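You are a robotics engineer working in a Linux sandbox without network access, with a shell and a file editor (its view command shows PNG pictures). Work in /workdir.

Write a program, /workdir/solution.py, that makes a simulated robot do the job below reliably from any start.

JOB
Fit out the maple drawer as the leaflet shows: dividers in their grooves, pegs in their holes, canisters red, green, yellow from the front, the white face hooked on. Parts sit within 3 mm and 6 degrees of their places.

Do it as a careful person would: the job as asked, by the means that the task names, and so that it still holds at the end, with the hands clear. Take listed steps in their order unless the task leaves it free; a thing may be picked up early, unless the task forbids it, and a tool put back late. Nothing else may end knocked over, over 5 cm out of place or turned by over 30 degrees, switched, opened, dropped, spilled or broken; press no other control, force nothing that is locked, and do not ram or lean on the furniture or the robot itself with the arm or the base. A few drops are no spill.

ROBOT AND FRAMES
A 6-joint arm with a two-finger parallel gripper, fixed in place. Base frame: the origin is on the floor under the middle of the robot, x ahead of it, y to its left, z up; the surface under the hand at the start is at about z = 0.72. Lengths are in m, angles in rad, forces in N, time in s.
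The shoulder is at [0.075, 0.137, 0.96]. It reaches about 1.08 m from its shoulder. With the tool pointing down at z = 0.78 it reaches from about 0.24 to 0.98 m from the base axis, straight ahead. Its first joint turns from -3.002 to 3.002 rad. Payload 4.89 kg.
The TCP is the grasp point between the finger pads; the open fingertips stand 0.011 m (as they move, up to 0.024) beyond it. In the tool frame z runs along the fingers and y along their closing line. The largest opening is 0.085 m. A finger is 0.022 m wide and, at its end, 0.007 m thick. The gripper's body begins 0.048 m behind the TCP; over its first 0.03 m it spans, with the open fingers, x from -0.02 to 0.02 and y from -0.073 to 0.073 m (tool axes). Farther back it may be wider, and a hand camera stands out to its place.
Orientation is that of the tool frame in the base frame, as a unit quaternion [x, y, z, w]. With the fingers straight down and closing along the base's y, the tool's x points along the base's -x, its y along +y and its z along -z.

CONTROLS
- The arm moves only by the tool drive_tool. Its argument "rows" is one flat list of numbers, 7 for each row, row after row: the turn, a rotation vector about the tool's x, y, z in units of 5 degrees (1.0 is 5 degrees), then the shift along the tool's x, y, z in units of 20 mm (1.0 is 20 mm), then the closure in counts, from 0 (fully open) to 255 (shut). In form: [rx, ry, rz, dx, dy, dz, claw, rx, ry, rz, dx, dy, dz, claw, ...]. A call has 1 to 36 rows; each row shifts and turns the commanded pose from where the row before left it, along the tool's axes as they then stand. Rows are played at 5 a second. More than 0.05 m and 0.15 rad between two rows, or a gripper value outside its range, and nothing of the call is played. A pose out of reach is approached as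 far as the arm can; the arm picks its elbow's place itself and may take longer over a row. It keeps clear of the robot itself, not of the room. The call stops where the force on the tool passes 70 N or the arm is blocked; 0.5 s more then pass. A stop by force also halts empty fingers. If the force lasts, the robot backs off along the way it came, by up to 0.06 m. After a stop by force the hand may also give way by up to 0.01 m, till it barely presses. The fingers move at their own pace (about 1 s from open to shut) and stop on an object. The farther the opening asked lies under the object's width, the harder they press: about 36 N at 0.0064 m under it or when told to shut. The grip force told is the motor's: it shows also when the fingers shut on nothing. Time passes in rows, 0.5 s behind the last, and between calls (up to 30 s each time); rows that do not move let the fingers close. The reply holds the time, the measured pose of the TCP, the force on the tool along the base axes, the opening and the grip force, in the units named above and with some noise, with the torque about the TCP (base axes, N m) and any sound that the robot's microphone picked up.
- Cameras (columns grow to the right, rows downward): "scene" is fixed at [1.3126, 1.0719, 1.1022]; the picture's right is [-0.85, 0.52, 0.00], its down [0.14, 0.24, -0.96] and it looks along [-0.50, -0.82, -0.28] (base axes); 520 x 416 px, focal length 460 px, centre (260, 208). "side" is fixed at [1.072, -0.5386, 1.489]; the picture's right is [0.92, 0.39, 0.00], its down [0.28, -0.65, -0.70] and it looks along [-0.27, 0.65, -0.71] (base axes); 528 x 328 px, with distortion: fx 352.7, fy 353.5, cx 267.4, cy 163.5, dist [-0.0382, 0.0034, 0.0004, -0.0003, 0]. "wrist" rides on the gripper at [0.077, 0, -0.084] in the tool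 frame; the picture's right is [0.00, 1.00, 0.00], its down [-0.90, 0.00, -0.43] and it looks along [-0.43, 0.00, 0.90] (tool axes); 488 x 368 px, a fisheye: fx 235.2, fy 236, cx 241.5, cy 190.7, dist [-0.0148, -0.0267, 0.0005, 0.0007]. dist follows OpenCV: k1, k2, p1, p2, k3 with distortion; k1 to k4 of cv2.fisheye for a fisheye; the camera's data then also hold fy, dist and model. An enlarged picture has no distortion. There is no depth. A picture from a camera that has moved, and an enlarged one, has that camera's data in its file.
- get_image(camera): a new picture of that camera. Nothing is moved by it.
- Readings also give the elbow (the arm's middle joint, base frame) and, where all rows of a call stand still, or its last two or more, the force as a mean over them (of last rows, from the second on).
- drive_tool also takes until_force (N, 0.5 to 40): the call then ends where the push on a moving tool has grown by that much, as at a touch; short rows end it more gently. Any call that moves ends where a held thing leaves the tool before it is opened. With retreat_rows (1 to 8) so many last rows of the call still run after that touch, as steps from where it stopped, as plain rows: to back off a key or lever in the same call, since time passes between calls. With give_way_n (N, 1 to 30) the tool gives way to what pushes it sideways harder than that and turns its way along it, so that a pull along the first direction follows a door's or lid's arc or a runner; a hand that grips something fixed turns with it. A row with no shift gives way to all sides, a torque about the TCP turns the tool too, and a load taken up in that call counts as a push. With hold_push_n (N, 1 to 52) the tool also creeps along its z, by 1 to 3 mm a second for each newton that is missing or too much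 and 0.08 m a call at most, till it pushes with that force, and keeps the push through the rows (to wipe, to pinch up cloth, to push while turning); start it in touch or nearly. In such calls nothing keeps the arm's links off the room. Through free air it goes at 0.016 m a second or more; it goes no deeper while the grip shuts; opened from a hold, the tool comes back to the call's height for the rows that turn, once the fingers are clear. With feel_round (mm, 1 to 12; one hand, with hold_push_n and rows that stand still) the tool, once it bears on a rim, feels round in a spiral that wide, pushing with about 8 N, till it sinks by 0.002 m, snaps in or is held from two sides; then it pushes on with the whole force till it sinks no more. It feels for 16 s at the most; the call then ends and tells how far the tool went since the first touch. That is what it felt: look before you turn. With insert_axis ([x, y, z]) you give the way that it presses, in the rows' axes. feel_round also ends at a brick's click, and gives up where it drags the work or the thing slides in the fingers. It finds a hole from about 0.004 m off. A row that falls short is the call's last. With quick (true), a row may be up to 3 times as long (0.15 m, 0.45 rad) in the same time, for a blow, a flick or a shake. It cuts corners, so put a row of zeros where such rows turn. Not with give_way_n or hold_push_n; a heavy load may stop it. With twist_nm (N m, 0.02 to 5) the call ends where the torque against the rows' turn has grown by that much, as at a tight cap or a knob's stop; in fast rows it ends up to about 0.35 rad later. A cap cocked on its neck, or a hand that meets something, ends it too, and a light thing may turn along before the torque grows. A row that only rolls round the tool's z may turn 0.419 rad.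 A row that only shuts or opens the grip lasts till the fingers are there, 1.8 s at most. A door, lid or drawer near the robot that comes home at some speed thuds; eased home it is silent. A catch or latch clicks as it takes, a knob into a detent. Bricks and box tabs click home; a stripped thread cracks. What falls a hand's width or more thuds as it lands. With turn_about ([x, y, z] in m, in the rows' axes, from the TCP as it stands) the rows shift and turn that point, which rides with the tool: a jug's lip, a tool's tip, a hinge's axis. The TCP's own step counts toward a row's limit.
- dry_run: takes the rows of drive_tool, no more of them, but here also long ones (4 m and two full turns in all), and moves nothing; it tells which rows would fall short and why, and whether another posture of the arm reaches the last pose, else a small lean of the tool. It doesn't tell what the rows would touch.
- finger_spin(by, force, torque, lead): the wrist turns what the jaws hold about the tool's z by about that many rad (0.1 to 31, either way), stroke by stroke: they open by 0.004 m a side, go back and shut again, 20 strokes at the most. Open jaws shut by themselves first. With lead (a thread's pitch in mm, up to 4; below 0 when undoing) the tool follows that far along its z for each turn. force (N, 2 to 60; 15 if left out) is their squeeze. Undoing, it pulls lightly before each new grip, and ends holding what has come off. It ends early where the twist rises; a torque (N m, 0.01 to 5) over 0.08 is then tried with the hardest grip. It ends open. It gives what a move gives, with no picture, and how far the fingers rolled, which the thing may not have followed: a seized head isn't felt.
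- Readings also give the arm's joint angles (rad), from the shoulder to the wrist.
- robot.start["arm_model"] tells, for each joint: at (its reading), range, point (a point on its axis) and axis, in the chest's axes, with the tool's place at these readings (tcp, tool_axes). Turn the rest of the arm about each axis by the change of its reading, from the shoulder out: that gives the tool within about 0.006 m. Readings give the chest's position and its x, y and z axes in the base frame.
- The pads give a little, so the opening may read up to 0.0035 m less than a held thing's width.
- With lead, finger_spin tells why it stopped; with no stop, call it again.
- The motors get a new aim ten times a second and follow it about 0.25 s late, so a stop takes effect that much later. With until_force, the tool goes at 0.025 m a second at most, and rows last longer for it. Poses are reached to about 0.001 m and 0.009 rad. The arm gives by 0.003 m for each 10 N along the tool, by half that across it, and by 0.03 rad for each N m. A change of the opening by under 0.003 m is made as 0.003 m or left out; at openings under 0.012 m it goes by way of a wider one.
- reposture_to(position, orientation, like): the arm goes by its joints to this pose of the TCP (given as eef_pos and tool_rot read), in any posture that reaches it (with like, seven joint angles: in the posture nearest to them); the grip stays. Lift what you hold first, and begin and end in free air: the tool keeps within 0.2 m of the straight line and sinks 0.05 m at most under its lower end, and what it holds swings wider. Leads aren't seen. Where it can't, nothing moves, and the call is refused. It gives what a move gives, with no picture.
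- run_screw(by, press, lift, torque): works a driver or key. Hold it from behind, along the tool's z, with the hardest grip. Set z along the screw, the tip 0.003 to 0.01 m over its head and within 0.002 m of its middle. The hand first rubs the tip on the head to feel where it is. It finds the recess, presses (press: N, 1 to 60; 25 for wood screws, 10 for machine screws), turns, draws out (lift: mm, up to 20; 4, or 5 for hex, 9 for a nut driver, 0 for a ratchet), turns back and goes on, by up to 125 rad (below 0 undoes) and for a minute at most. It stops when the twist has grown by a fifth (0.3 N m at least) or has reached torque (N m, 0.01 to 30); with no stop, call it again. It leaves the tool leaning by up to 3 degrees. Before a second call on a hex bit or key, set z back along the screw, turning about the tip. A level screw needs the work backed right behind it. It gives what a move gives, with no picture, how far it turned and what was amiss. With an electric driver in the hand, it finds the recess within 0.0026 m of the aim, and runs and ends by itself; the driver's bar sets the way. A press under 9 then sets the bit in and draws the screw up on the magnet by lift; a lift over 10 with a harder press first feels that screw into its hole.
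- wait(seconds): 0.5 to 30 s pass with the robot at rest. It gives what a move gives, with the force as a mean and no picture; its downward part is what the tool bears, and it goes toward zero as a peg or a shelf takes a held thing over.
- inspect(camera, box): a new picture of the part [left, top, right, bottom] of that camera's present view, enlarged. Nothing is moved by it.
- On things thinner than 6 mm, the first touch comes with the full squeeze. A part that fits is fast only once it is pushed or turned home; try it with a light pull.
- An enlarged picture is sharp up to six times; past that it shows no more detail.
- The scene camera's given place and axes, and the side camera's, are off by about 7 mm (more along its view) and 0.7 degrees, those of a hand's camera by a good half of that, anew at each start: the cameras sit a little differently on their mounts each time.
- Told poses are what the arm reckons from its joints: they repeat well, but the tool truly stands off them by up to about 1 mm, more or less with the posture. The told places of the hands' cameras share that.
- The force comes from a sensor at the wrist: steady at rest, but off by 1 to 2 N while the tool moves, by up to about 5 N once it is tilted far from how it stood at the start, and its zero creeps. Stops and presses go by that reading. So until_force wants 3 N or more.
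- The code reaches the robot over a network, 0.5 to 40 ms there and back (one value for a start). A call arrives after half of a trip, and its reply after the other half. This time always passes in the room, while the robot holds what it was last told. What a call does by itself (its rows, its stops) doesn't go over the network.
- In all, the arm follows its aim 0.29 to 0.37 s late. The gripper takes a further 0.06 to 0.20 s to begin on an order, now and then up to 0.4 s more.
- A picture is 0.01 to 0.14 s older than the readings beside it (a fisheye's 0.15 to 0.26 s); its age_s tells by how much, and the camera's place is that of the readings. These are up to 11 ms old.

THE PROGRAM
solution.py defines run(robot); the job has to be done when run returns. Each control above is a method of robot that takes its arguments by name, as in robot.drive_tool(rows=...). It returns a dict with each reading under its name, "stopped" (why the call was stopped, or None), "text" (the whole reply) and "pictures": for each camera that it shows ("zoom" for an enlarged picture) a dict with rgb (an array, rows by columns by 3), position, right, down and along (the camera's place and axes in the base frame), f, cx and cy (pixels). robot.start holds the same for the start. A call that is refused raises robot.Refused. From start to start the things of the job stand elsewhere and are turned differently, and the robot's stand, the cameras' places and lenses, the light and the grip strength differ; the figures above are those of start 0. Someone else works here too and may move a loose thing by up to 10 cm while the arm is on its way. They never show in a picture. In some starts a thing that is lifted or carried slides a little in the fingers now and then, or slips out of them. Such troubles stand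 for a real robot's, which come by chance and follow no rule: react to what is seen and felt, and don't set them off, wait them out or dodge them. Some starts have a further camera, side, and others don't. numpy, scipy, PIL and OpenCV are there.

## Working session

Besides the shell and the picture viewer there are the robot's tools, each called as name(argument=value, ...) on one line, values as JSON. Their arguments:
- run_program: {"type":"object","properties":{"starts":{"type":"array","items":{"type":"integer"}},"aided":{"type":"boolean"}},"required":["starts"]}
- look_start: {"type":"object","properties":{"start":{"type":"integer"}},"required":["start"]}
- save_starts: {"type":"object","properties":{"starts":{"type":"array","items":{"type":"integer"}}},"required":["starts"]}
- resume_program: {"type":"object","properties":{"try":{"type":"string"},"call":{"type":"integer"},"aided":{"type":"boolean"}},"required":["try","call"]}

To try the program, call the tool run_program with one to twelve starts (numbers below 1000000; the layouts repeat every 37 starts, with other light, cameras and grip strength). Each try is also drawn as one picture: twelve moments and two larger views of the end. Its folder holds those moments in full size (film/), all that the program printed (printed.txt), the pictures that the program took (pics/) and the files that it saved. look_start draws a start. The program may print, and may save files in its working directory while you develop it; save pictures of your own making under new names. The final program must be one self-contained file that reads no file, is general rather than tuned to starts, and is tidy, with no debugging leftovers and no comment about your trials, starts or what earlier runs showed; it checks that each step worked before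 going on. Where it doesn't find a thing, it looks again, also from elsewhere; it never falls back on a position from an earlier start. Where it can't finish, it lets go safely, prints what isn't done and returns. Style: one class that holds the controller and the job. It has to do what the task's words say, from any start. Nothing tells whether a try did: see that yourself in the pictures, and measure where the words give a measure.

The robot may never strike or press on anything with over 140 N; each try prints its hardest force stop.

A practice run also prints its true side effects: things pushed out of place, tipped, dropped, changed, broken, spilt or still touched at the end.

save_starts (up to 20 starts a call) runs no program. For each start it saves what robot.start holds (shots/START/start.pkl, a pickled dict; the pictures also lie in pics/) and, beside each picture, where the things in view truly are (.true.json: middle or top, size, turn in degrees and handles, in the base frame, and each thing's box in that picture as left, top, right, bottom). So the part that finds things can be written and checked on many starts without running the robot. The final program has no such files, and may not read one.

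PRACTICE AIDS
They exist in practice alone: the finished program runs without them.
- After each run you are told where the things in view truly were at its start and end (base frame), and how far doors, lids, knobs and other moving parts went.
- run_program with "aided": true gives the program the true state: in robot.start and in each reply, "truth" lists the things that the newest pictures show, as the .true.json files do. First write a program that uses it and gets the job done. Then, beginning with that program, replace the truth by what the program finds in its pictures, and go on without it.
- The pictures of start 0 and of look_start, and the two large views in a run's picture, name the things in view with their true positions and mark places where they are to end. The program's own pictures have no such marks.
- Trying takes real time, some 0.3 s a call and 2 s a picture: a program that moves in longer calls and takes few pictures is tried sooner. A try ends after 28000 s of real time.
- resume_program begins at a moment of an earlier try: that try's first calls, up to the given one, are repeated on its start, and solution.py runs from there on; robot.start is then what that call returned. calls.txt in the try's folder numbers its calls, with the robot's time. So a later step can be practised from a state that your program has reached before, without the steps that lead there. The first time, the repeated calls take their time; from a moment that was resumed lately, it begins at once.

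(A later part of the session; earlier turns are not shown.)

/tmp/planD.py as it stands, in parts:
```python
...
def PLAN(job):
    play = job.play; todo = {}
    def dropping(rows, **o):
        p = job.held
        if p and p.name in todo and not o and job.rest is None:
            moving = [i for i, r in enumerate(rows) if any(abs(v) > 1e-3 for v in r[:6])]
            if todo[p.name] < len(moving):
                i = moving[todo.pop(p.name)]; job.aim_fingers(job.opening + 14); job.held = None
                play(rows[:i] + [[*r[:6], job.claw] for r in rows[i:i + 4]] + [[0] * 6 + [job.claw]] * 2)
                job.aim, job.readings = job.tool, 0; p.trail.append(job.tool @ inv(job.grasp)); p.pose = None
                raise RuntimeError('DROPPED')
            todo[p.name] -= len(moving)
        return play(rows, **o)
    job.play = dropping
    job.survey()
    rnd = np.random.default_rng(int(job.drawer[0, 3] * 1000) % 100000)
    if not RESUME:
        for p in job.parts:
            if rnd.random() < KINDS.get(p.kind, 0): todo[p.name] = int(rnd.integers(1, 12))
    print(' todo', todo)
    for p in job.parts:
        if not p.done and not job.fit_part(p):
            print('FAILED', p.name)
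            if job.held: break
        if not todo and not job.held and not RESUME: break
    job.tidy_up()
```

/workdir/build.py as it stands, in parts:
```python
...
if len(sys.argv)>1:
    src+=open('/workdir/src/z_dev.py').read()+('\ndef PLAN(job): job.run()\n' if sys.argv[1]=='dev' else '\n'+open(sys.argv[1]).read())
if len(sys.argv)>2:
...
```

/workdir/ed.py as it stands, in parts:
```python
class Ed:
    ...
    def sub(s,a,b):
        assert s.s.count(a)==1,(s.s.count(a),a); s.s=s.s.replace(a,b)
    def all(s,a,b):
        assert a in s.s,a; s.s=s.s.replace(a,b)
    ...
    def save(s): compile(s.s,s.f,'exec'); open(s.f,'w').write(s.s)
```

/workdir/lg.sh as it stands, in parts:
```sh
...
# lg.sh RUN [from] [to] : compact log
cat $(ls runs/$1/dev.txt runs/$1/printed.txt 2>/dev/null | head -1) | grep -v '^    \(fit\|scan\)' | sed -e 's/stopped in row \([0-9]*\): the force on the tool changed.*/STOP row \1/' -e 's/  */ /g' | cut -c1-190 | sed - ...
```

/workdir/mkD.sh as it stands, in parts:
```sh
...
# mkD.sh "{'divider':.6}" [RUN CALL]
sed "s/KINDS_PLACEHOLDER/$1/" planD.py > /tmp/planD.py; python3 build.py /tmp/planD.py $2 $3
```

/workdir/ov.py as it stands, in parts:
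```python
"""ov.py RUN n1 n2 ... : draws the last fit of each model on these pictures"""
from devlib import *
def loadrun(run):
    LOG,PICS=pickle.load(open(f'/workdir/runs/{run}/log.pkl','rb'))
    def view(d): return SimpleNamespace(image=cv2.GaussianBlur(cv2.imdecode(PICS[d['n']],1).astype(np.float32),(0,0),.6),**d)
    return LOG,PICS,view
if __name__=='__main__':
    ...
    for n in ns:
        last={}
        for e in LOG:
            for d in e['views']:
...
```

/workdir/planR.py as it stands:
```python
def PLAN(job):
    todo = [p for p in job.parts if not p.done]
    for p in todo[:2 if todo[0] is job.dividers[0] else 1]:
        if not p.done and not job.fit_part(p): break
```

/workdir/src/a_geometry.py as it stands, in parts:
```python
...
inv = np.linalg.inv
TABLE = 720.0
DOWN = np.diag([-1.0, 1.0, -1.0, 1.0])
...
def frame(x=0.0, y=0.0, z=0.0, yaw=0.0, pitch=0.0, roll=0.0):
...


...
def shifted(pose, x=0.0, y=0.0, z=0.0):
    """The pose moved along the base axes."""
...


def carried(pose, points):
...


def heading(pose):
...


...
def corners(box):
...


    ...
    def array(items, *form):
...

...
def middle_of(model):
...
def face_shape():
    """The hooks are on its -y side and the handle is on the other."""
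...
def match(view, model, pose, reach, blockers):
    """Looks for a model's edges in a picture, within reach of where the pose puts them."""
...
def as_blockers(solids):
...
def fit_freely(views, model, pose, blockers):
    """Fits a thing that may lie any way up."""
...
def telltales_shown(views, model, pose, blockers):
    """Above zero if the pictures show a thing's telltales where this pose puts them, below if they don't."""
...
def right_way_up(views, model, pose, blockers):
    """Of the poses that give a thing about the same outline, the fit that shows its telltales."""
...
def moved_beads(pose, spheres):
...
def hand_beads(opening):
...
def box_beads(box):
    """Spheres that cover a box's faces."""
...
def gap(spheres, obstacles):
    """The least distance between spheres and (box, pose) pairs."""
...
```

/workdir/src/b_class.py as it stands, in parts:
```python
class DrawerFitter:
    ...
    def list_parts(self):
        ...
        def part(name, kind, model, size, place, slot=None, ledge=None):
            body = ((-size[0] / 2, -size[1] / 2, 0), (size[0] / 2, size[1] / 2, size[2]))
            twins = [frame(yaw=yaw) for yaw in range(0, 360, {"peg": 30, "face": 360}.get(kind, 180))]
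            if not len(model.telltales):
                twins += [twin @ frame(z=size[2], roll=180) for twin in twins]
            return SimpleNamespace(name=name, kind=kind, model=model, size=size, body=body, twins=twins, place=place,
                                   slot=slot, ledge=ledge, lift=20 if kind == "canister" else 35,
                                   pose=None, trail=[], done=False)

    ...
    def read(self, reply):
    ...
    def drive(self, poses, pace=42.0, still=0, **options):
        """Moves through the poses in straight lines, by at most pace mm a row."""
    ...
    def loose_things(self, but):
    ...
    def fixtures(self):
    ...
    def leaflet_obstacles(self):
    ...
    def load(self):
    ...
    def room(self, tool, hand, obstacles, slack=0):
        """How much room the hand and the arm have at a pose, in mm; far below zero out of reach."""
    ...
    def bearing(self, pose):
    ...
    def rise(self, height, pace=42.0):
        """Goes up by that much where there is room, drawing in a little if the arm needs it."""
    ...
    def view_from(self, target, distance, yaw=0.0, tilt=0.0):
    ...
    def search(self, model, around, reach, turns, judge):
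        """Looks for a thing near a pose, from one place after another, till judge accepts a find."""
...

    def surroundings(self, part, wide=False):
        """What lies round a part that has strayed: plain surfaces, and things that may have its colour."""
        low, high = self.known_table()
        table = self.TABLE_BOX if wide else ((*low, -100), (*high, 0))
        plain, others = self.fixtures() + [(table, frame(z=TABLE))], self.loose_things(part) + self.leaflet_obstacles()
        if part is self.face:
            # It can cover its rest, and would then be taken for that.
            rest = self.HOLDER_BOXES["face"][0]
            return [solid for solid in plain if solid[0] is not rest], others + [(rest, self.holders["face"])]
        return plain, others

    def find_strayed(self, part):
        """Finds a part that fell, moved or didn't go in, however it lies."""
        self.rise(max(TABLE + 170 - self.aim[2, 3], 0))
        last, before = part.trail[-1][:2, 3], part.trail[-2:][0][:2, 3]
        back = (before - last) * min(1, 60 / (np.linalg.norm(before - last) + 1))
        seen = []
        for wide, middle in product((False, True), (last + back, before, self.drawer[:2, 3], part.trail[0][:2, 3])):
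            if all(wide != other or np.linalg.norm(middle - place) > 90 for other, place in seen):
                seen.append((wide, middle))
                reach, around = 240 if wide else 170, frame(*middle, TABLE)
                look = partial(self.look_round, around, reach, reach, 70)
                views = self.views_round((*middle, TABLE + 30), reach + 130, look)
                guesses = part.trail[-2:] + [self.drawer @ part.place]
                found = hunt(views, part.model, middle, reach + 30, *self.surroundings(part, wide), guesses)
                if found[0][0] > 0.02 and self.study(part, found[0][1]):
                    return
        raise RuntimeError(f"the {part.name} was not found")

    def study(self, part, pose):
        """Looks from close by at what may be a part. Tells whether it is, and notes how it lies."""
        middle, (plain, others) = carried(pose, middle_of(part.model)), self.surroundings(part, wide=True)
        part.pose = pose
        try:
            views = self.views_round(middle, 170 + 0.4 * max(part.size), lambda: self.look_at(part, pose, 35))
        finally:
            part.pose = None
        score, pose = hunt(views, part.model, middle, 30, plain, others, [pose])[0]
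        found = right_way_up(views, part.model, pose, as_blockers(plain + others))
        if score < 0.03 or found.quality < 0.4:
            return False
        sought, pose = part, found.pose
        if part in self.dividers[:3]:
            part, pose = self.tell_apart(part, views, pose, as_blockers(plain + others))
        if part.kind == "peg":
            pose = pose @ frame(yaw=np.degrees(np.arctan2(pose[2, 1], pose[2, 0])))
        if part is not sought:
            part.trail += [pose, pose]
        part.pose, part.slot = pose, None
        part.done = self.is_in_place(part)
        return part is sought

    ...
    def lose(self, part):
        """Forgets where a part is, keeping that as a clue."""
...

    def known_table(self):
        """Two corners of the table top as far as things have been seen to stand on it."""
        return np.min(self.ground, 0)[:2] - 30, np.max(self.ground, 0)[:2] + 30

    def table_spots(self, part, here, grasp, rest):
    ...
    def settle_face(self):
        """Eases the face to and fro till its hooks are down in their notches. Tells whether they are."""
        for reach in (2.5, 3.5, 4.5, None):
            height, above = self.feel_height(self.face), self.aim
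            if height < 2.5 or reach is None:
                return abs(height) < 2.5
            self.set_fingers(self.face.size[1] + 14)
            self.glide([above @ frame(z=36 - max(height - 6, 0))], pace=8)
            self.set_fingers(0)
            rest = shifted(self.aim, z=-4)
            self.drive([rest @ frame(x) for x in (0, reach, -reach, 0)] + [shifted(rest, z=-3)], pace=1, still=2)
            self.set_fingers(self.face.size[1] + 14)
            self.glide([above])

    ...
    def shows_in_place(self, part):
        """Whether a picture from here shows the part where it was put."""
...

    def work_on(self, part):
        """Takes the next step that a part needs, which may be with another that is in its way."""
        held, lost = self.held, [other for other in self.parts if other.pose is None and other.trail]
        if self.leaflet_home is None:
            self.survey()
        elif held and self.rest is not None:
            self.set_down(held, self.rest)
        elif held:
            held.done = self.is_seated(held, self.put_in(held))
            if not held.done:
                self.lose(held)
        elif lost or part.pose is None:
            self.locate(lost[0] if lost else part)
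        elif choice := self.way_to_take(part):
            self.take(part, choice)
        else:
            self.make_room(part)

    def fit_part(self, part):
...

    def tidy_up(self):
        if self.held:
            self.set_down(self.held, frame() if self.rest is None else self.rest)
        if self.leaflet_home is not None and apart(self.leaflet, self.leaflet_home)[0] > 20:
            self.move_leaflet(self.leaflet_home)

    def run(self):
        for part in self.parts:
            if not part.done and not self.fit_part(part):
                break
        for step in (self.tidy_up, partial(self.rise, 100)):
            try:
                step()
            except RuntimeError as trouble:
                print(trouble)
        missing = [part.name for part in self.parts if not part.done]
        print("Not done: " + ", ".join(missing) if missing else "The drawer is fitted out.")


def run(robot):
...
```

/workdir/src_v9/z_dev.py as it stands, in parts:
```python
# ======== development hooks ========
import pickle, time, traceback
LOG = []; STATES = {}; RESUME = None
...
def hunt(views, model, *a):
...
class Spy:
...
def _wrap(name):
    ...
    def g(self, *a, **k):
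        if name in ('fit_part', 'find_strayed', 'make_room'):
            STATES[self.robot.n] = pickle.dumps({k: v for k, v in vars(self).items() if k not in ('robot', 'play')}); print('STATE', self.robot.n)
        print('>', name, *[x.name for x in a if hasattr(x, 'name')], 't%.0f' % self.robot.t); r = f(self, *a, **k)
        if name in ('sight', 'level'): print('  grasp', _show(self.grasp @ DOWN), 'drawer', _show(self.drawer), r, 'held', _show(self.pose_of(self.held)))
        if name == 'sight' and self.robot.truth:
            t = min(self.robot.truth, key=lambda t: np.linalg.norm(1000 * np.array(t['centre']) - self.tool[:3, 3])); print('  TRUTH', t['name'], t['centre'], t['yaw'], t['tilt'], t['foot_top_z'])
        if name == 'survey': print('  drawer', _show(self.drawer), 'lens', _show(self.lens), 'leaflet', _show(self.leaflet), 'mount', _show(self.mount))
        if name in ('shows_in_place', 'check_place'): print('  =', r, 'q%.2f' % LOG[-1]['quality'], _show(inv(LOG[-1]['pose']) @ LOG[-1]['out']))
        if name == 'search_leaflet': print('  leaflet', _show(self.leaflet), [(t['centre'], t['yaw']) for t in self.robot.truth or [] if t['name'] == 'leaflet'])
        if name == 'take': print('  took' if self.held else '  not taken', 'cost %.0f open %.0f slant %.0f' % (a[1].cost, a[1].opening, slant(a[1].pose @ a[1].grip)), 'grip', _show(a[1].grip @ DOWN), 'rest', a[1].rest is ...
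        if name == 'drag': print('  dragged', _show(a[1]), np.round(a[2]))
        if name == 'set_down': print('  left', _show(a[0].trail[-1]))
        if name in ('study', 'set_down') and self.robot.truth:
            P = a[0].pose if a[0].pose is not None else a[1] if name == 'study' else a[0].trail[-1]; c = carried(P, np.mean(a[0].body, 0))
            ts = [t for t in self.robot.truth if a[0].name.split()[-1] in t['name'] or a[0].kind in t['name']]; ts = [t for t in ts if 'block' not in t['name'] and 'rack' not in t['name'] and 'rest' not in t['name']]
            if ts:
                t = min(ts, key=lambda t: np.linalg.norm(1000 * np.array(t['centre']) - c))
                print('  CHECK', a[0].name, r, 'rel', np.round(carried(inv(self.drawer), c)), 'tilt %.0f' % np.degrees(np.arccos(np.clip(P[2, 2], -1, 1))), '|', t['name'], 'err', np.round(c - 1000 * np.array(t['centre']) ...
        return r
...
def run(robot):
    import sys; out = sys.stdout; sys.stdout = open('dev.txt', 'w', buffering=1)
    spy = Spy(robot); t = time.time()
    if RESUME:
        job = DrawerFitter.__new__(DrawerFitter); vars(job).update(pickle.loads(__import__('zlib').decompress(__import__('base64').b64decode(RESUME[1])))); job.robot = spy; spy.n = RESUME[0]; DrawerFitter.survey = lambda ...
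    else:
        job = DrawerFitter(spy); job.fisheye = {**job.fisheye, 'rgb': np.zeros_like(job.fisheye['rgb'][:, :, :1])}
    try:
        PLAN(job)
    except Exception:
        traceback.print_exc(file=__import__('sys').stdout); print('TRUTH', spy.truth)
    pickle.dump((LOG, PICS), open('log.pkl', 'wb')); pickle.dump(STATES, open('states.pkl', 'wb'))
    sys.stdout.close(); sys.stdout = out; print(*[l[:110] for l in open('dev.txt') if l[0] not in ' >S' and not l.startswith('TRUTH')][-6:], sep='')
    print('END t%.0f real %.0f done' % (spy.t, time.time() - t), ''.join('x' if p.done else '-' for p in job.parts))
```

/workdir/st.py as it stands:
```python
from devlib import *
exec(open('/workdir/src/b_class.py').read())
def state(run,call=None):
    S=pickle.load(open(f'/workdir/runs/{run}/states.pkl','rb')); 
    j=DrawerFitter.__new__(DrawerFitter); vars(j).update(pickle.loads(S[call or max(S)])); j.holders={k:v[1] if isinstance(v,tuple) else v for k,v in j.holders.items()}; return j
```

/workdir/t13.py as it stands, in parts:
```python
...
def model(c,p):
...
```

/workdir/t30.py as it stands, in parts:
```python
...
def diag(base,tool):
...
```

```bash
cd /workdir; awk '/fit_part white face/,0' runs/034_start57/dev.txt | awk '/took cost 3/,/find_strayed/' | cut -c1-175 | sed 's/stopped in row/s/' | head -90
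```

```text
  took cost 3 open 40 slant 0 grip (0.00 0.00 90.00|0.00 0.00 0.00) rest False
> put_in white face t1424
> level white face t1424
  #776 t1428.0 17r [848.4 179.5 916.3] F [0.36, 1.49, -3.2] T [-0.3, 0.05, 0.01] w18.0 
    fit maple [777] q0.98 (814.13 179.97 720.85|0.07 0.03 -0.03) d (0.14 -0.05 -0.00|0.19 -0.00 -0.00)
  #778 t1429.2 3r until_force=4 [848.9 179.6 904.1] F [0.6, 1.8, -2.6] T [-0.27, 0.09, 0.02] w18.0 
  #779 t1432.7 14r hold_push_n=13 [849.  179.4 888.5] F [0.21, 0.73, 4.57] T [-0.18, 0.31, 0.01] w18.0 
  #780 t1433.9 3r [849.1 179.6 901.8] F [1.03, 1.25, -3.82] T [-0.24, 0.24, 0.0] w18.0 
  grasp (0.74 0.72 90.17|0.00 0.00 0.00) drawer (814.13 179.97 720.85|0.07 0.03 -0.03) True held (848.51 180.47 811.63|-90.08 0.08 0.08)
  #781 t1436.0 7r [941.1 179.3 903.7] F [1.51, 1.65, -3.41] T [-0.27, 0.12, 0.0] w18.0 
> sight white face t1436
    fit white [782] q0.75 (942.55 178.89 813.82|-90.08 -0.13 2.11) d (0.08 -0.10 0.00|0.02 0.00 -0.00)
    fit white [782] q0.79 (942.68 178.89 813.83|-90.07 -0.13 2.11) d (0.76 0.13 0.00|0.01 0.00 -0.00)
    fit maple [783] q0.95 (813.72 180.21 720.85|0.00 0.03 -0.03) d (-0.41 0.25 -0.00|-0.07 -0.00 0.00)
  grasp (0.65 0.70 90.17|-0.04 -0.00 0.00) drawer (813.72 180.21 720.85|0.00 0.03 -0.03) None held (942.68 178.88 813.93|-90.07 -0.14 2.11)
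  TRUTH white drawer face [0.947, 0.178, 0.859] 90.0 2 [0.812, 0.905]
  #784 t1437.8 5r [942.2 179.2 845.4] F [0.8, 1.89, -3.5] T [-0.24, 0.05, -0.01] w18.0 
> sight white face t1438
    fit white [785] q0.84 (944.09 178.95 755.62|-90.01 -0.13 2.14) d (-0.14 -0.11 0.00|0.03 0.00 -0.00)
    fit white [785] q0.89 (944.18 179.47 755.62|-89.99 -0.13 2.14) d (0.23 0.09 0.00|0.02 0.00 -0.00)
    fit maple [786] q0.88 (813.41 180.37 720.85|-0.08 0.03 -0.03) d (-0.31 0.15 -0.00|-0.08 0.00 -0.00)
  grasp (1.31 0.71 90.17|-0.09 -0.00 0.00) drawer (813.41 180.37 720.85|-0.08 0.03 -0.03) None held (944.17 179.47 755.52|-89.99 -0.13 2.14)
  TRUTH white drawer face [0.948, 0.178, 0.8] 90.0 2 [0.754, 0.847]
  #787 t1439.8 6r [934.  178.8 841.9] F [2.1, 1.85, -3.23] T [-0.14, 0.17, -0.16] w18.0 
  #788 t1441.4 5r [934.6 178.6 830.2] F [2.09, 1.37, -2.7] T [-0.15, 0.18, -0.09] w18.0 
  #789 t1442.7 3r until_force=14 [934.9 178.6 824.9] F [1.36, 1.3, -2.28] T [-0.22, 0.16, -0.07] w18.0 
> let_go white face t1443
  #790 t1443.7 1r [935.  178.6 825.1] F [1.02, 1.1, -0.11] T [-0.14, 0.09, -0.01] w27.6 
  #791 t1445.2 4r [933.3 179.4 858.7] F [0.8, 1.75, 0.44] T [-0.24, 0.09, -0.01] w27.6 
> is_seated white face t1445
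> settle_face t1445
  #792 t1446.4 3r [933.2 180.4 860.9] F [1.11, 1.3, -0.05] T [-0.17, 0.18, -0.01] w0.0 
  #793 t1449.8 14r hold_push_n=8 [933.7 180.6 841.9] F [0.84, 1.63, 3.68] T [-0.3, 0.24, -0.01] w0.0 
  #794 t1451.1 3r [932.9 180.  860.6] F [0.81, 1.17, 1.27] T [-0.15, 0.13, -0.02] w0.0 
  #795 t1452.5 1r [932.9 180.  860.6] F [0.96, 1.01, 1.1] T [-0.17, 0.13, -0.02] w32.0 
  #796 t1454.5 7r [933.7 180.4 824.8] F [0.96, 0.58, 0.58] T [-0.06, 0.18, 0.0] w32.0 
  #797 t1456.2 1r [934.7 180.4 825.6] F [2.34, 0.77, 1.16] T [-0.1, 0.01, -0.04] w18.0 
  #798 t1460.8 20r [934.9 180.3 825.2] F [0.09, 0.89, 12.75] T [-0.08, 0.37, -0.08] w18.0 
  #799 t1462.9 1r [935.  180.3 825.2] F [0.53, 0.52, 1.13] T [-0.05, 0.03, 0.0] w31.6 
  #800 t1464.3 4r [933.4 179.3 861. ] F [0.65, 1.12, 0.7] T [-0.15, 0.1, -0.02] w32.0 
  #801 t1465.6 3r [932.8 180.5 861.1] F [1.18, 0.7, 0.18] T [-0.09, 0.19, -0.02] w0.0 
  #802 t1469.0 14r hold_push_n=8 [934.4 180.  841.9] F [0.05, 1.01, 4.35] T [-0.2, 0.21, 0.0] w0.0 
  #803 t1470.3 3r [933.8 180.1 860. ] F [0.55, 1.59, 1.1] T [-0.23, 0.08, -0.02] w0.0 
  #804 t1471.7 1r [933.8 180.1 860. ] F [0.65, 1.57, 1.05] T [-0.25, 0.06, -0.03] w32.0 
  #805 t1473.8 7r [934.7 180.3 823.9] F [0.99, 1.04, 0.77] T [-0.18, 0.11, 0.0] w32.0 
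  #806 t1475.0 1r [934.9 180.3 824.3] F [1.73, 1.25, 1.16] T [-0.13, 0.24, -0.06] w18.0 
  #807 t1480.6 25r [935.  178.9 824.2] F [1.71, 0.05, 11.95] T [-0.21, 0.39, -0.11] w18.0 
  #808 t1482.9 1r [935.  178.9 824.2] F [1.67, 1.12, 0.66] T [-0.11, 0.23, 0.0] w31.6 
  #809 t1484.3 4r [933.7 179.9 860.1] F [1.06, 1.55, 0.18] T [-0.19, 0.17, -0.02] w32.0 
  #810 t1486.2 3r [933.7 179.9 860.1] F [1.31, 1.75, -0.18] T [-0.24, 0.19, -0.01] w0.0 
  #811 t1489.6 14r hold_push_n=8 [934.6 180.6 841.9] F [0.46, 1.55, 4.65] T [-0.27, 0.23, -0.01] w0.0 
  #812 t1490.9 3r [933.6 179.8 860.9] F [0.34, 1.24, 0.6] T [-0.15, 0.09, -0.03] w0.0 
  #813 t1492.3 1r [933.5 179.8 860.9] F [0.39, 1.29, 0.38] T [-0.22, 0.06, -0.02] w32.0 
  #814 t1494.3 7r [934.5 180.3 824.5] F [1.01, 1.56, 0.65] T [-0.2, 0.11, 0.01] w32.0 
  #815 t1495.6 1r [934.8 180.3 825. ] F [2.03, 1.54, 0.96] T [-0.17, 0.19, -0.03] w18.0 
  #816 t1501.8 28r [934.9 178.6 824.2] F [0.38, -2.98, 13.38] T [-0.17, 0.46, -0.04] w18.0 
  #817 t1503.9 1r [934.9 178.6 824.2] F [1.15, 1.52, 0.87] T [-0.23, 0.08, 0.01] w31.6 
  #818 t1505.3 4r [933.3 180.7 861.3] F [0.93, 1.23, 1.11] T [-0.19, 0.15, -0.03] w32.0 
  #819 t1506.6 3r [933.3 180.7 861.2] F [1.29, 1.19, 0.97] T [-0.14, 0.2, -0.01] w0.0 
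  #820 t1510.0 14r hold_push_n=8 [934.6 180.9 841.7] F [0.54, 1.16, 4.87] T [-0.21, 0.12, 0.01] w0.0 
  #821 t1511.2 3r [933.6 180.4 861.6] F [1.05, 1.01, 0.81] T [-0.14, 0.14, -0.03] w0.0 
> locate white face t1511
STATE 821
> find_strayed white face t1511
```

View /workdir/runs/034_start57/film.png

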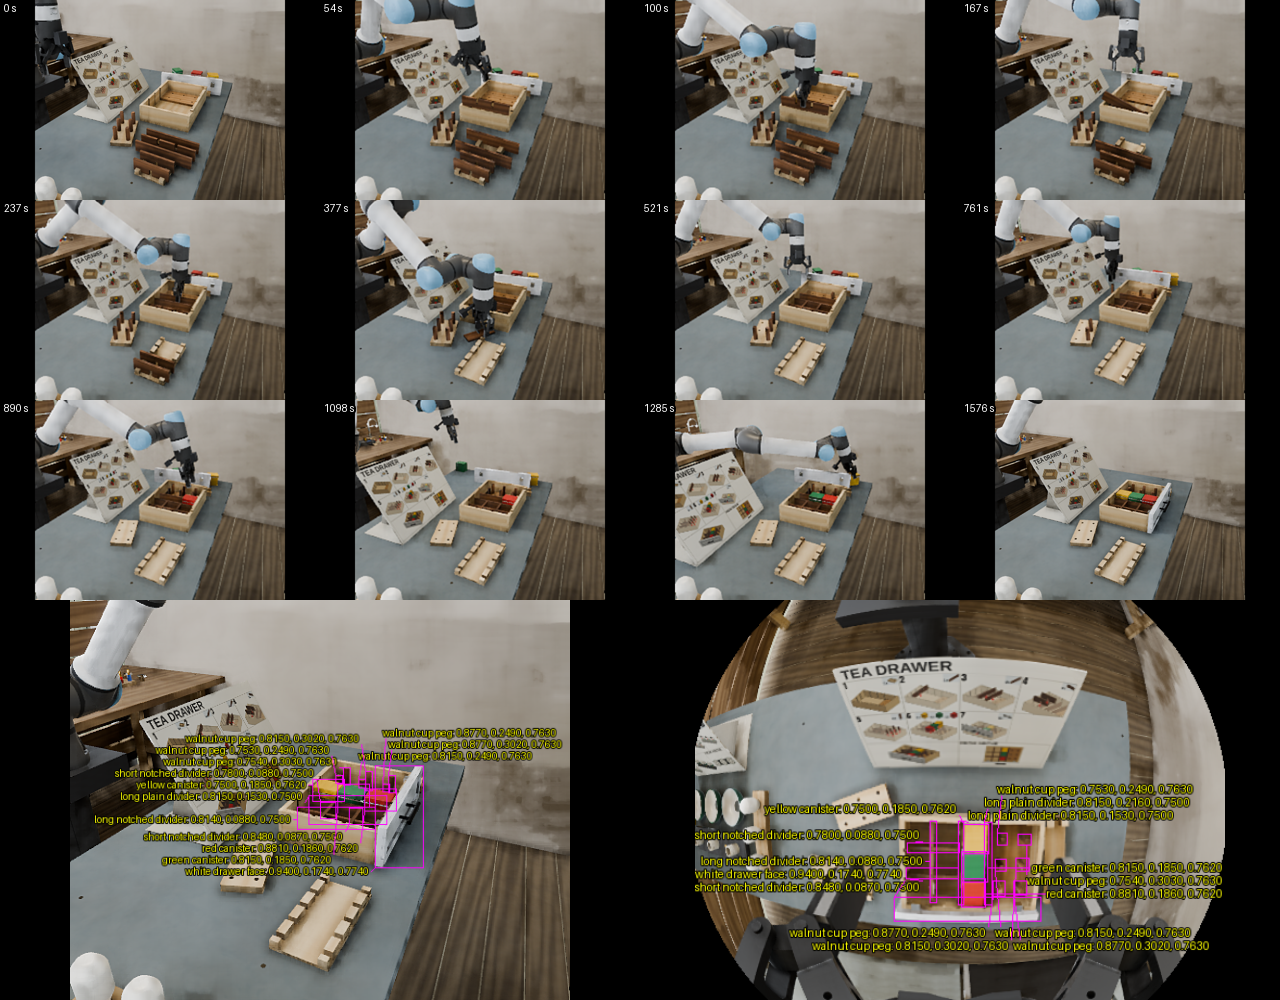

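```bash
cd /workdir; export OMP_NUM_THREADS=1 OPENBLAS_NUM_THREADS=1; python3 - <<'E'
import glob,re,collections
C=collections.Counter(); L=[]
for f in sorted(glob.glob('runs/0[23]*/dev.txt')):
    t=open(f).read()
    for b in t.split('> settle_face')[1:]:
        b=re.split(r'\n>',b)[0]; n=b.count('hold_push_n=8'); C[n]+=1
        if n>1: L.append((f[5:16],n))
print(C,L)
E
python3 t21.py 034_start57:824 034_start57:832; grep -E "hunt|flip" runs/034_start57/dev.txt | tail -3
```

```text
Counter({1: 50, 4: 5, 3: 5, 2: 2}) [('023_start17', 4), ('023_start17', 3), ('024_start64', 2), ('024_start66', 3), ('025_start52', 3), ('028_start57', 3), ('030_start79', 3), ('032_start84', 4), ('032_start88', 2), ('034_start48', 4), ('034_start48', 4), ('034_start57', 4)]
  hunt [824, 826, 828, 830] [0.15, 0.13, 0.13, 0.13] (934.61 175.69 819.53|-90.12 -0.32 179.50) 6s
  hunt [832, 834, 836, 838] [0.36, 0.36, 0.35, 0.35] (936.11 157.41 734.10|-89.04 2.07 -101.95) 4s
  flip q0.67 (936.57 156.92 729.46|90.90 -1.65 100.20)
```

View /workdir/view/a.png

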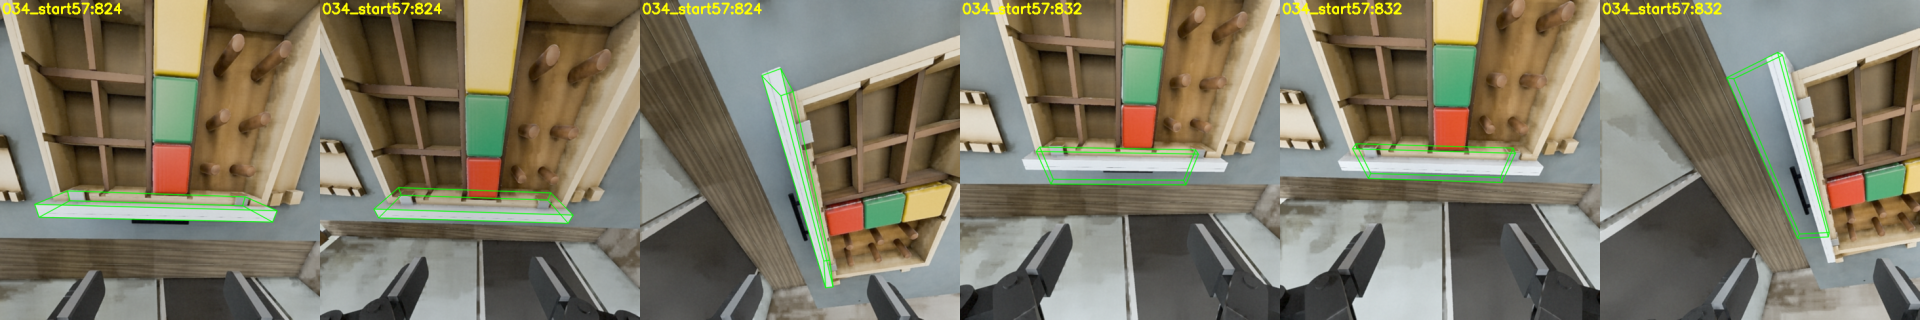

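```bash
cd /workdir; python3 - <<'E'
import glob,re
for f in sorted(glob.glob('runs/0[23]*/dev.txt')):
    t=open(f).read()
    for m in re.finditer('> settle_face',t):
        b=re.split(r'\n>',t[m.end():])[0]; n=b.count('hold_push_n=8')
        if n<2: continue
        pre=t[:m.start()].split('> sight white face')[-1]
        dr=re.search(r'drawer \(([\d.]+) ([-\d.]+)',pre); g=re.search(r'grasp \(([-\d.]+)',pre); held=re.search(r'held \(([-\d.]+) ([-\d.]+) [-\d.]+\|([-\d.]+) ([-\d.]+) ([-\d.]+)',pre); tr=re.search(r'TRUTH.*?\[([-\d.]+), ([-\d.]+)',pre)
        rel=re.findall(r'\[\s*([-\d.]+)\s+([-\d.]+)\s+([-\d.]+)\s*\] F',pre)[-2]
        print(f[5:16],'dy',dr[2],'gx',g[1],'held',held[2],held.groups()[2:],'true',tr and tr[2],'release',rel)
        out=[]
        for l in b.split('\n'):
            r=re.match(r'  #\d+ t[\d.]+ (\d+)r( hold_push_n=8)? \[\s*([-\d.]+)\s+([-\d.]+)\s+([-\d.]+)\s*\] F \[([-\d.]+), ([-\d.]+), ([-\d.]+)\] T \[([-\d.]+), ([-\d.]+)',l)
            if r and r[2]: out.append('H%s'%r[5])
            elif r and int(r[1])>15: out.append('(y%s z%s Fy%.0f Fz%.0f Tx%s)'%(r[4],r[5],float(r[7]),float(r[8]),r[9]))
        print('    ',' '.join(out))
E
```

```text
023_start17 dy 229.53 gx 6.04 held 228.13 ('-90.24', '0.21', '0.15') true 0.224 release ('836.4', '223.8', '823.9')
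     H842. (y229.6 z823.6 Fy-1 Fz12 Tx0.03) H842. (y228. z823.8 Fy-4 Fz12 Tx-0.07) H842.1 (y227.8 z823.1 Fy-4 Fz12 Tx-0.02) H842.1
023_start17 dy 229.46 gx -1.89 held 221.18 ('-90.31', '0.06', '0.08') true 0.225 release ('836.5', '231.2', '823.9')
     H841.9 (y229.2 z823.4 Fy-0 Fz12 Tx-0.07) H841.9 (y228.3 z821.6 Fy-3 Fz9 Tx-0.01) H835.9
024_start64 dy 279.55 gx 0.55 held 279.99 ('-89.92', '0.08', '-0.08') true None release ('887.6', '279.4', '823.4')
     H842.7 (y279.8 z822.4 Fy-0 Fz9 Tx-0.01) H836.9
024_start66 dy 180.01 gx -2.98 held 179.93 ('-89.94', '-0.21', '1.99') true None release ('934.6', '181.9', '826.')
     H843.3 (y178.6 z824.2 Fy-1 Fz12 Tx-0.01) H843. (y177.8 z823. Fy-4 Fz11 Tx0.0) H837.2
025_start52 dy 180.50 gx 0.43 held 178.18 ('-90.22', '-0.18', '-0.10') true None release ('886.1', '179.2', '825.')
     H843.5 (y179.8 z825.3 Fy1 Fz13 Tx0.04) H843.8 (y179.7 z823. Fy-1 Fz9 Tx0.08) H837.5
028_start57 dy 180.58 gx 0.92 held 180.39 ('-89.75', '0.16', '1.91') true None release ('933.9', '179.3', '825.')
     H841.7 (y180.3 z823.7 Fy1 Fz13 Tx0.0) H841.9 (y180.5 z821.5 Fy1 Fz9 Tx-0.11) H835.7
030_start79 dy 81.14 gx -0.02 held 77.47 ('-92.03', '0.10', '0.01') true None release ('877.6', '77.', '824.2')
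     H841.4 (y76.4 z823.5 Fy0 Fz13 Tx0.05) H841. (y76.1 z820.9 Fy-2 Fz8 Tx0.01) H835.2
032_start84 dy 80.87 gx 0.89 held 77.67 ('-90.51', '-0.27', '5.88') true None release ('982.5', '79.1', '826.2')
     H842.9 (y80.1 z825.4 Fy-1 Fz13 Tx0.03) H842.9 (y80.1 z825.7 Fy1 Fz13 Tx-0.12) H842.9 (y79.8 z823.3 Fy-1 Fz11 Tx0.06) H836.8
032_start88 dy 130.01 gx 0.58 held 128.14 ('-90.25', '-0.05', '-0.11') true None release ('936.1', '128.5', '824.1')
     H842.3 (y129.7 z823.9 Fy1 Fz12 Tx0.05) H836.4
034_start48 dy 80.27 gx 0.36 held 79.33 ('-90.16', '0.01', '6.03') true 0.078 release ('982.3', '78.8', '825.7')
     H842.6 (y79.4 z825.5 Fy-1 Fz14 Tx-0.02) H842.6 (y79.6 z825.3 Fy0 Fz14 Tx0.02) H842.7 (y78.9 z825.2 Fy-1 Fz14 Tx-0.07) H842.5
034_start48 dy 80.23 gx 1.73 held 80.63 ('-89.91', '-0.15', '6.24') true 0.08 release ('980.8', '78.', '826.')
     H842.7 (y79.6 z825.5 Fy0 Fz14 Tx0.02) H842.6 (y79.4 z825.8 Fy-1 Fz13 Tx-0.06) H842.6 (y78.6 z823. Fy-1 Fz10 Tx0.17) H836.8
034_start57 dy 180.37 gx 1.31 held 179.47 ('-89.99', '-0.13', '2.14') true 0.178 release ('935.', '178.6', '825.1')
     H841.9 (y180.3 z825.2 Fy1 Fz13 Tx-0.08) H841.9 (y178.9 z824.2 Fy0 Fz12 Tx-0.21) H841.9 (y178.6 z824.2 Fy-3 Fz13 Tx-0.17) H841.7
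```

```bash
cd /workdir; export OMP_NUM_THREADS=1 OPENBLAS_NUM_THREADS=1; cp -r src src_v10; cat > /tmp/e.py <<'E'
import sys; sys.path.insert(0,'/workdir')
from ed import Ed
e=Ed('src/b_class.py')
e.sub("for reach in (2.5, 3.5, 4.5, None):","for reach in (4.5, -6.5, 9.0, None):")
e.sub("above @ frame(z=36 - max(height - 6, 0))","above @ frame(z=34.5 - max(height - 6, 0))")
e.sub('''            rest = shifted(self.aim, z=-4)
            self.drive([rest @ frame(x) for x in (0, reach, -reach, 0)] + [shifted(rest, z=-3)], pace=1, still=2)
''','''            rest = shifted(self.aim, z=-4)
            self.drive([rest @ frame(share * reach) for share in (0, 1, -1, 0)], pace=1.2, still=2, until_force=18)
''')
e.sub('''    def surroundings(self, part, wide=False):
        """What lies round a part that has strayed: plain surfaces, and things that may have its colour."""
        low, high = self.known_table()
        table = self.TABLE_BOX if wide else ((*low, -100), (*high, 0))
        plain, others = self.fixtures() + [(table, frame(z=TABLE))], self.loose_things(part) + self.leaflet_obstacles()
''','''    def surroundings(self, part, points):
        """What lies round a part that has strayed: plain surfaces, and things that may have its colour.

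        The table is taken to reach under the points.
        """
        low, high = self.known_table(*points)
        plain = self.fixtures() + [(((*low, -100), (*high, 0)), frame(z=TABLE))]
        others = self.loose_things(part) + self.leaflet_obstacles()
''')
e.sub('''                found = hunt(views, part.model, middle, reach + 30, *self.surroundings(part, wide), guesses)
''','''                plain, others = self.surroundings(part, self.TABLE_BOX if wide else ())
                found = hunt(views, part.model, middle, reach + 30, plain, others, guesses)
''')
e.sub('''        middle, (plain, others) = carried(pose, middle_of(part.model)), self.surroundings(part, wide=True)
        part.pose = pose
''','''        plain, others = self.surroundings(part, carried(pose, corners(np.add(part.body, [[-10], [10]]))))
        middle, part.pose = carried(pose, middle_of(part.model)), pose
''')
e.sub('''    def known_table(self):
        """Two corners of the table top as far as things have been seen to stand on it."""
        return np.min(self.ground, 0)[:2] - 30, np.max(self.ground, 0)[:2] + 30
''','''    def known_table(self, *more):
        """Two corners of the table top as far as things have been seen to stand on it."""
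        points = np.array([*self.ground, *more])[:, :2]
        return points.min(0) - 30, points.max(0) + 30
''')
e.sub("pose=None, trail=[], done=False)","pose=None, trail=[], fell=False, done=False)")
e.sub('''        self.rise(max(TABLE + 170 - self.aim[2, 3], 0))
''','''        part.fell = True
        self.rise(max(TABLE + 170 - self.aim[2, 3], 0))
''')
e.sub('''    def work_on(self, part):
''','''    def look_over(self, part):
        """Checks that a part is still where it was put."""
        self.view_from(carried(part.pose, (0, 0, part.size[2])), 170, heading(self.drawer), 5)
        part.done = self.shows_in_place(part)
        if not part.done:
            self.lose(part)

    def work_on(self, part):
''')
e.sub('''        elif lost or part.pose is None:
''','''        elif part.done:
            self.look_over(part)
        elif lost or part.pose is None:
''')
e.sub('''    def tidy_up(self):
''','''    def complete(self, part):
        """Fits a part. If it fell, also mends what it may have knocked, and then tries again if need be."""
        earlier = [other for other in self.pegs + self.canisters if other.done]
        self.fit_part(part)
        if part.fell and not all(map(self.fit_part, earlier)):
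            return False
        return part.done or self.fit_part(part)

    def tidy_up(self):
''')
e.sub("if not part.done and not self.fit_part(part):\n                break\n        for step","if not part.done and not self.complete(part):\n                break\n        for step")
e.save()
e=Ed('src/z_dev.py')
e.sub("'shows_in_place', 'check_place'):\n    if hasattr","'shows_in_place', 'check_place', 'look_over'):\n    if hasattr")
e.sub("import pickle, time, traceback","import pickle, time, traceback, warnings; warnings.simplefilter('ignore')")
e.sub("job.robot = spy; spy.n","job.robot = spy; [vars(p).setdefault('fell', False) for p in job.parts]; spy.n")
e.save()
for f in ('planR.py','planD.py'):
    e=Ed(f); e.all("job.fit_part(p)","job.complete(p)"); e.save()
E
python3 /tmp/e.py; cat > t38.py <<'E'
"""re-run the close hunts of logged studies with the narrower table"""
from st import *
from ov import loadrun
import re,glob
from multiprocessing import Pool
def job(run):
    LOG,PICS,view=loadrun(run); txt=open(f'runs/{run}/dev.txt').read(); S=pickle.load(open(f'runs/{run}/states.pkl','rb')); out=[]
    H=[e for e in LOG if e['kind']=='hunt']
    for e in H:
        if e['args'][1]!=30: continue
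        n=e['views'][0]['n']; ks=[k for k in S if k<n]
        if not ks: continue
        k=max(ks); j=state(run,k); names=re.findall(r'> find_strayed (.*) t\d+',txt.split('STATE %d\n'%k)[-1])
        if not names: continue
        p=[p for p in j.parts if p.name==names[0]][0]
        if p.kind not in sys.argv[1]: continue
        middle,_,plain,others,(pose,)=e['args']
        low,high=j.known_table(*carried(pose,corners(np.add(p.body,[[-10],[10]]))))
        plain=plain[:-1]+[(((*low,-100),(*high,0)),frame(z=TABLE))]
        r=hunt([view(d) for d in e['views']],p.model,middle,30,plain,others,[pose])
        c=lambda P:carried(P,middle_of(p.model)); half=np.ptp(p.model.cloud,axis=0)/2; ext=lambda P:P[:3,:3]@np.diag(half)@P[:3,:3].T
        d=np.linalg.norm(c(r[0][1])-c(e['out']))+abs(ext(r[0][1])-ext(e['out'])).max()
        out.append((run,n,p.name,round(e['all'][0][0],2),round(r[0][0],2),round(d,1),np.round(c(r[0][1]))))
    return out
runs=[f.split('/')[1] for f in sorted(glob.glob(sys.argv[2]+'/states.pkl'))]
with Pool(2) as P: R=sum(P.map(job,runs,1),[])
print(len(R),'cases'); [print(r) for r in R if r[5]>4 or r[4]<.1 or r[4]<.6*r[3]]
E
time python3 t38.py face "runs/0[23][0-9]_start*" 2>&1 | tail -20
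```

```text
34 cases
('023_start17', 909, 'white face', 0.33, 0.15, np.float64(0.0), array([837., 220., 773.]))
('026_start52', 630, 'white face', -0.0, -0.1, np.float64(0.1), array([758., 429., 761.]))
('026_start52', 736, 'white face', 0.0, -0.03, np.float64(17.8), array([760., 433., 756.]))
('034_start48', 553, 'white face', 0.06, 0.02, np.float64(35.4), array([812., 328., 739.]))
('034_start48', 577, 'white face', 0.05, 0.02, np.float64(54.6), array([814., 330., 745.]))
('034_start48', 669, 'white face', 0.33, 0.22, np.float64(12.3), array([992.,  78., 772.]))
('034_start57', 740, 'white face', 0.2, 0.03, np.float64(82.9), array([746., 477., 814.]))
('034_start57', 763, 'white face', 0.22, 0.03, np.float64(85.8), array([746., 478., 815.]))
('034_start57', 832, 'white face', 0.36, 0.19, np.float64(103.8), array([934., 174., 774.]))
real	1m31.162s
user	2m37.258s
sys	0m5.273s
```

```bash
cd /workdir; export OMP_NUM_THREADS=1 OPENBLAS_NUM_THREADS=1; grep -n STATE runs/034_start60/dev.txt | sed -n 8,16p | tr '\n' ' '; cat > t39.py <<'E'
from st import *
S=pickle.load(open('runs/034_start60/states.pkl','rb')); k=min(k for k in S if k>280); j=state('034_start60',k); p=j.pegs[3]
L=inv(j.drawer)@p.pose; print(k,np.round(carried(L,[(0,0,0),(0,0,66)])))
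for kind,P in j.holders.items(): print(kind,np.round((inv(j.drawer)@P)[:3,3]),round(heading(inv(j.drawer)@P)))
print([np.round(carried(inv(j.drawer),q.pose[:3,3])) for q in j.pegs[4:]])
obstacles,hand=j.obstacles(but=p),hand_beads(0)
solid=np.concatenate([moved_beads(p.pose,box_beads(box)) for box in (p.body,*p.model.boxes)])
middle=carried(p.pose,middle_of(p.model)); top=solid[np.hypot(*(solid[:,:2]-middle[:2]).T)<12,2].max(); print(top, gap(solid,obstacles))
best=[]
for lean in (0,15,28,40):
  for toward in range(0,360 if lean else 1,45):
    for yaw in (0,30,-30,60,-60,90,-90,135,-135):
        t=frame(*middle[:2],top,toward,lean)@frame(z=25,yaw=j.bearing(p.pose)-toward+yaw)@DOWN
        best.append((round(min(j.room(shifted(t,z=z),hand,obstacles) for z in (0,25)),1),lean,toward,yaw))
print(sorted(best)[::-1][:14])
E
python3 t39.py
```

```text
346:STATE 186 389:STATE 208 425:STATE 225 461:STATE 242 497:STATE 259 515:STATE 266 531:STATE 283 534:STATE 283 537:STATE 283 283 [[-114. -184.    9.]
 [-137. -122.    7.]]
face [-39. 258.   6.] 12
peg [-108. -307.   -0.] 3
divider [  67. -319.   -0.] 2
[array([ -84., -306.,    5.]), array([ -81., -361.,    5.])]
735.6801366380295 -1.1991459131666033
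[(2.3, 40, 270, 30), (0.8, 40, 270, 90), (0.8, 40, 270, -90), (0.8, 40, 270, -135), (0.4, 28, 270, -135), (0.0, 40, 270, 60), (-0.2, 28, 270, 30), (-1.6, 28, 270, 60), (-2.9, 40, 270, -60), (-3.2, 40, 270, 0), (-4.5, 40, 270, 135), (-4.8, 15, 270, 30), (-5.3, 40, 270, -30), (-7.2, 28, 270, 90)]
```

```bash
cd /workdir; export OMP_NUM_THREADS=1 OPENBLAS_NUM_THREADS=1; cat > t40.py <<'E'
"""face studies: support of the hunted pose and of the incoming guess"""
from st import *
from ov import loadrun
import re,glob
from multiprocessing import Pool
def job(run):
    txt=open(f'runs/{run}/dev.txt').read()
    if '> study white face' not in txt: return []
    LOG,PICS,view=loadrun(run); out=[]; model=face_shape()
    for e in LOG:
        if e['kind']!='hunt' or e['args'][1]!=30 or e['model']['colour']!='white': continue
        n=e['views'][0]['n']; middle,_,plain,others,(pose,)=e['args']; vs=[view(d) for d in e['views']]; B=as_blockers(plain+others)
        chk=re.search(r'  CHECK white face (\w+).*?err \[(.*?)\]',txt.split('  hunt [%d,'%n)[1][:900])
        row='%s:%d %s'%(run[:3]+'_'+run[9:],n,chk and (chk[1][0]+' err%.0f'%np.linalg.norm(np.array(chk[2].split(),float))))
        c=lambda P:carried(P,middle_of(model))
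        for P in (e['out'],fit_freely(vs,model,pose,B).pose):
            f=right_way_up(vs,model,P,B); row+=' | q%.2f t%.2f d%.0f up%.1f'%(f.quality,telltales_shown(vs,model,f.pose,B),np.linalg.norm(c(f.pose)-c(e['out'])),f.pose[2,2])
        out.append(row+' s%.2f'%e['all'][0][0])
    return out
runs=[f.split('/')[1] for f in sorted(glob.glob('runs/0[23][0-9]_start*/states.pkl'))]
with Pool(2) as P: print(*sum(P.map(job,runs,1),[]),sep='\n')
E
python3 t40.py
```

```text
023_17:840 T err6 | q0.99 t0.42 d1 up1.0 | q0.99 t0.42 d1 up1.0 s0.32
023_17:909 T err4 | q0.98 t0.41 d0 up1.0 | q0.98 t0.41 d0 up1.0 s0.33
024_40:322 None | q0.98 t0.37 d0 up1.0 | q0.98 t0.37 d0 up1.0 s0.36
026_52:630 F err7 | q0.99 t0.28 d0 up0.1 | q0.99 t0.28 d0 up0.1 s-0.00
026_52:736 F err7 | q0.98 t0.27 d0 up0.1 | q0.98 t0.27 d0 up0.1 s0.00
034_40:893 T err4 | q0.98 t0.29 d1 up-0.5 | q0.98 t0.31 d1 up-0.5 s1.02
034_40:915 T err4 | q0.98 t0.28 d1 up-0.5 | q0.98 t0.29 d1 up-0.5 s1.03
034_40:940 T err5 | q1.00 t0.28 d0 up-0.5 | q1.00 t0.28 d0 up-0.5 s1.00
034_40:962 T err5 | q0.99 t0.25 d0 up-0.5 | q0.99 t0.25 d0 up-0.5 s1.01
034_40:984 T err5 | q0.99 t0.27 d0 up-0.5 | q0.99 t0.27 d0 up-0.5 s1.03
034_40:1006 T err5 | q0.99 t0.26 d1 up-0.5 | q0.99 t0.26 d1 up-0.5 s1.03
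034_40:1028 T err5 | q0.99 t0.27 d0 up-0.5 | q0.99 t0.27 d0 up-0.5 s1.00
034_40:1053 T err5 | q0.99 t0.27 d1 up-0.5 | q0.99 t0.27 d1 up-0.5 s1.03
034_40:1075 T err5 | q0.99 t0.27 d0 up-0.5 | q0.99 t0.27 d0 up-0.5 s1.02
034_40:1097 T err5 | q0.99 t0.27 d0 up-0.5 | q0.99 t0.26 d0 up-0.5 s1.03
034_40:1122 T err5 | q0.99 t0.30 d1 up-0.5 | q0.99 t0.30 d1 up-0.5 s1.01
034_40:1147 T err5 | q0.97 t0.27 d0 up-0.5 | q0.97 t0.27 d0 up-0.5 s0.98
034_40:1175 T err4 | q0.99 t0.29 d0 up0.3 | q0.99 t0.29 d0 up0.3 s1.24
034_44:431 T err5 | q0.99 t0.22 d0 up-0.5 | q0.99 t0.22 d0 up-0.5 s1.10
034_44:453 T err5 | q0.96 t0.24 d0 up-0.5 | q0.96 t0.24 d0 up-0.5 s1.07
034_44:475 T err5 | q1.00 t0.22 d0 up-0.5 | q1.00 t0.22 d0 up-0.5 s1.11
034_44:497 T err5 | q0.96 t0.24 d0 up-0.5 | q0.96 t0.24 d0 up-0.5 s1.08
034_44:519 T err5 | q1.00 t0.25 d0 up-0.5 | q1.00 t0.25 d0 up-0.5 s1.11
034_44:547 T err4 | q1.00 t0.32 d0 up-0.3 | q1.00 t0.32 d0 up-0.3 s1.31
034_44:572 T err4 | q1.00 t0.37 d0 up-0.3 | q1.00 t0.37 d1 up-0.3 s1.30
034_44:599 T err4 | q1.00 t0.37 d0 up-0.3 | q1.00 t0.37 d0 up-0.3 s1.43
034_44:642 T err4 | q1.00 t0.41 d0 up-0.3 | q1.00 t0.41 d0 up-0.3 s1.42
034_44:675 T err4 | q1.00 t0.30 d0 up0.3 | q1.00 t0.30 d0 up0.3 s1.43
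034_48:553 F err13 | q0.21 t-0.08 d1 up0.3 | q1.00 t-0.13 d19 up-0.5 s0.06
034_48:577 T err4 | q1.00 t0.18 d0 up0.5 | q1.00 t0.18 d0 up0.5 s0.05
034_48:669 T err5 | q0.98 t0.38 d0 up1.0 | q0.98 t0.38 d0 up1.0 s0.33
034_57:740 T err5 | q0.86 t0.40 d0 up1.0 | q0.86 t0.40 d0 up1.0 s0.20
034_57:763 T err4 | q0.97 t0.38 d0 up1.0 | q0.97 t0.38 d0 up1.0 s0.22
034_57:832 T err68 | q0.67 t-0.06 d3 up-0.2 | q0.96 t0.36 d69 up1.0 s0.36
```

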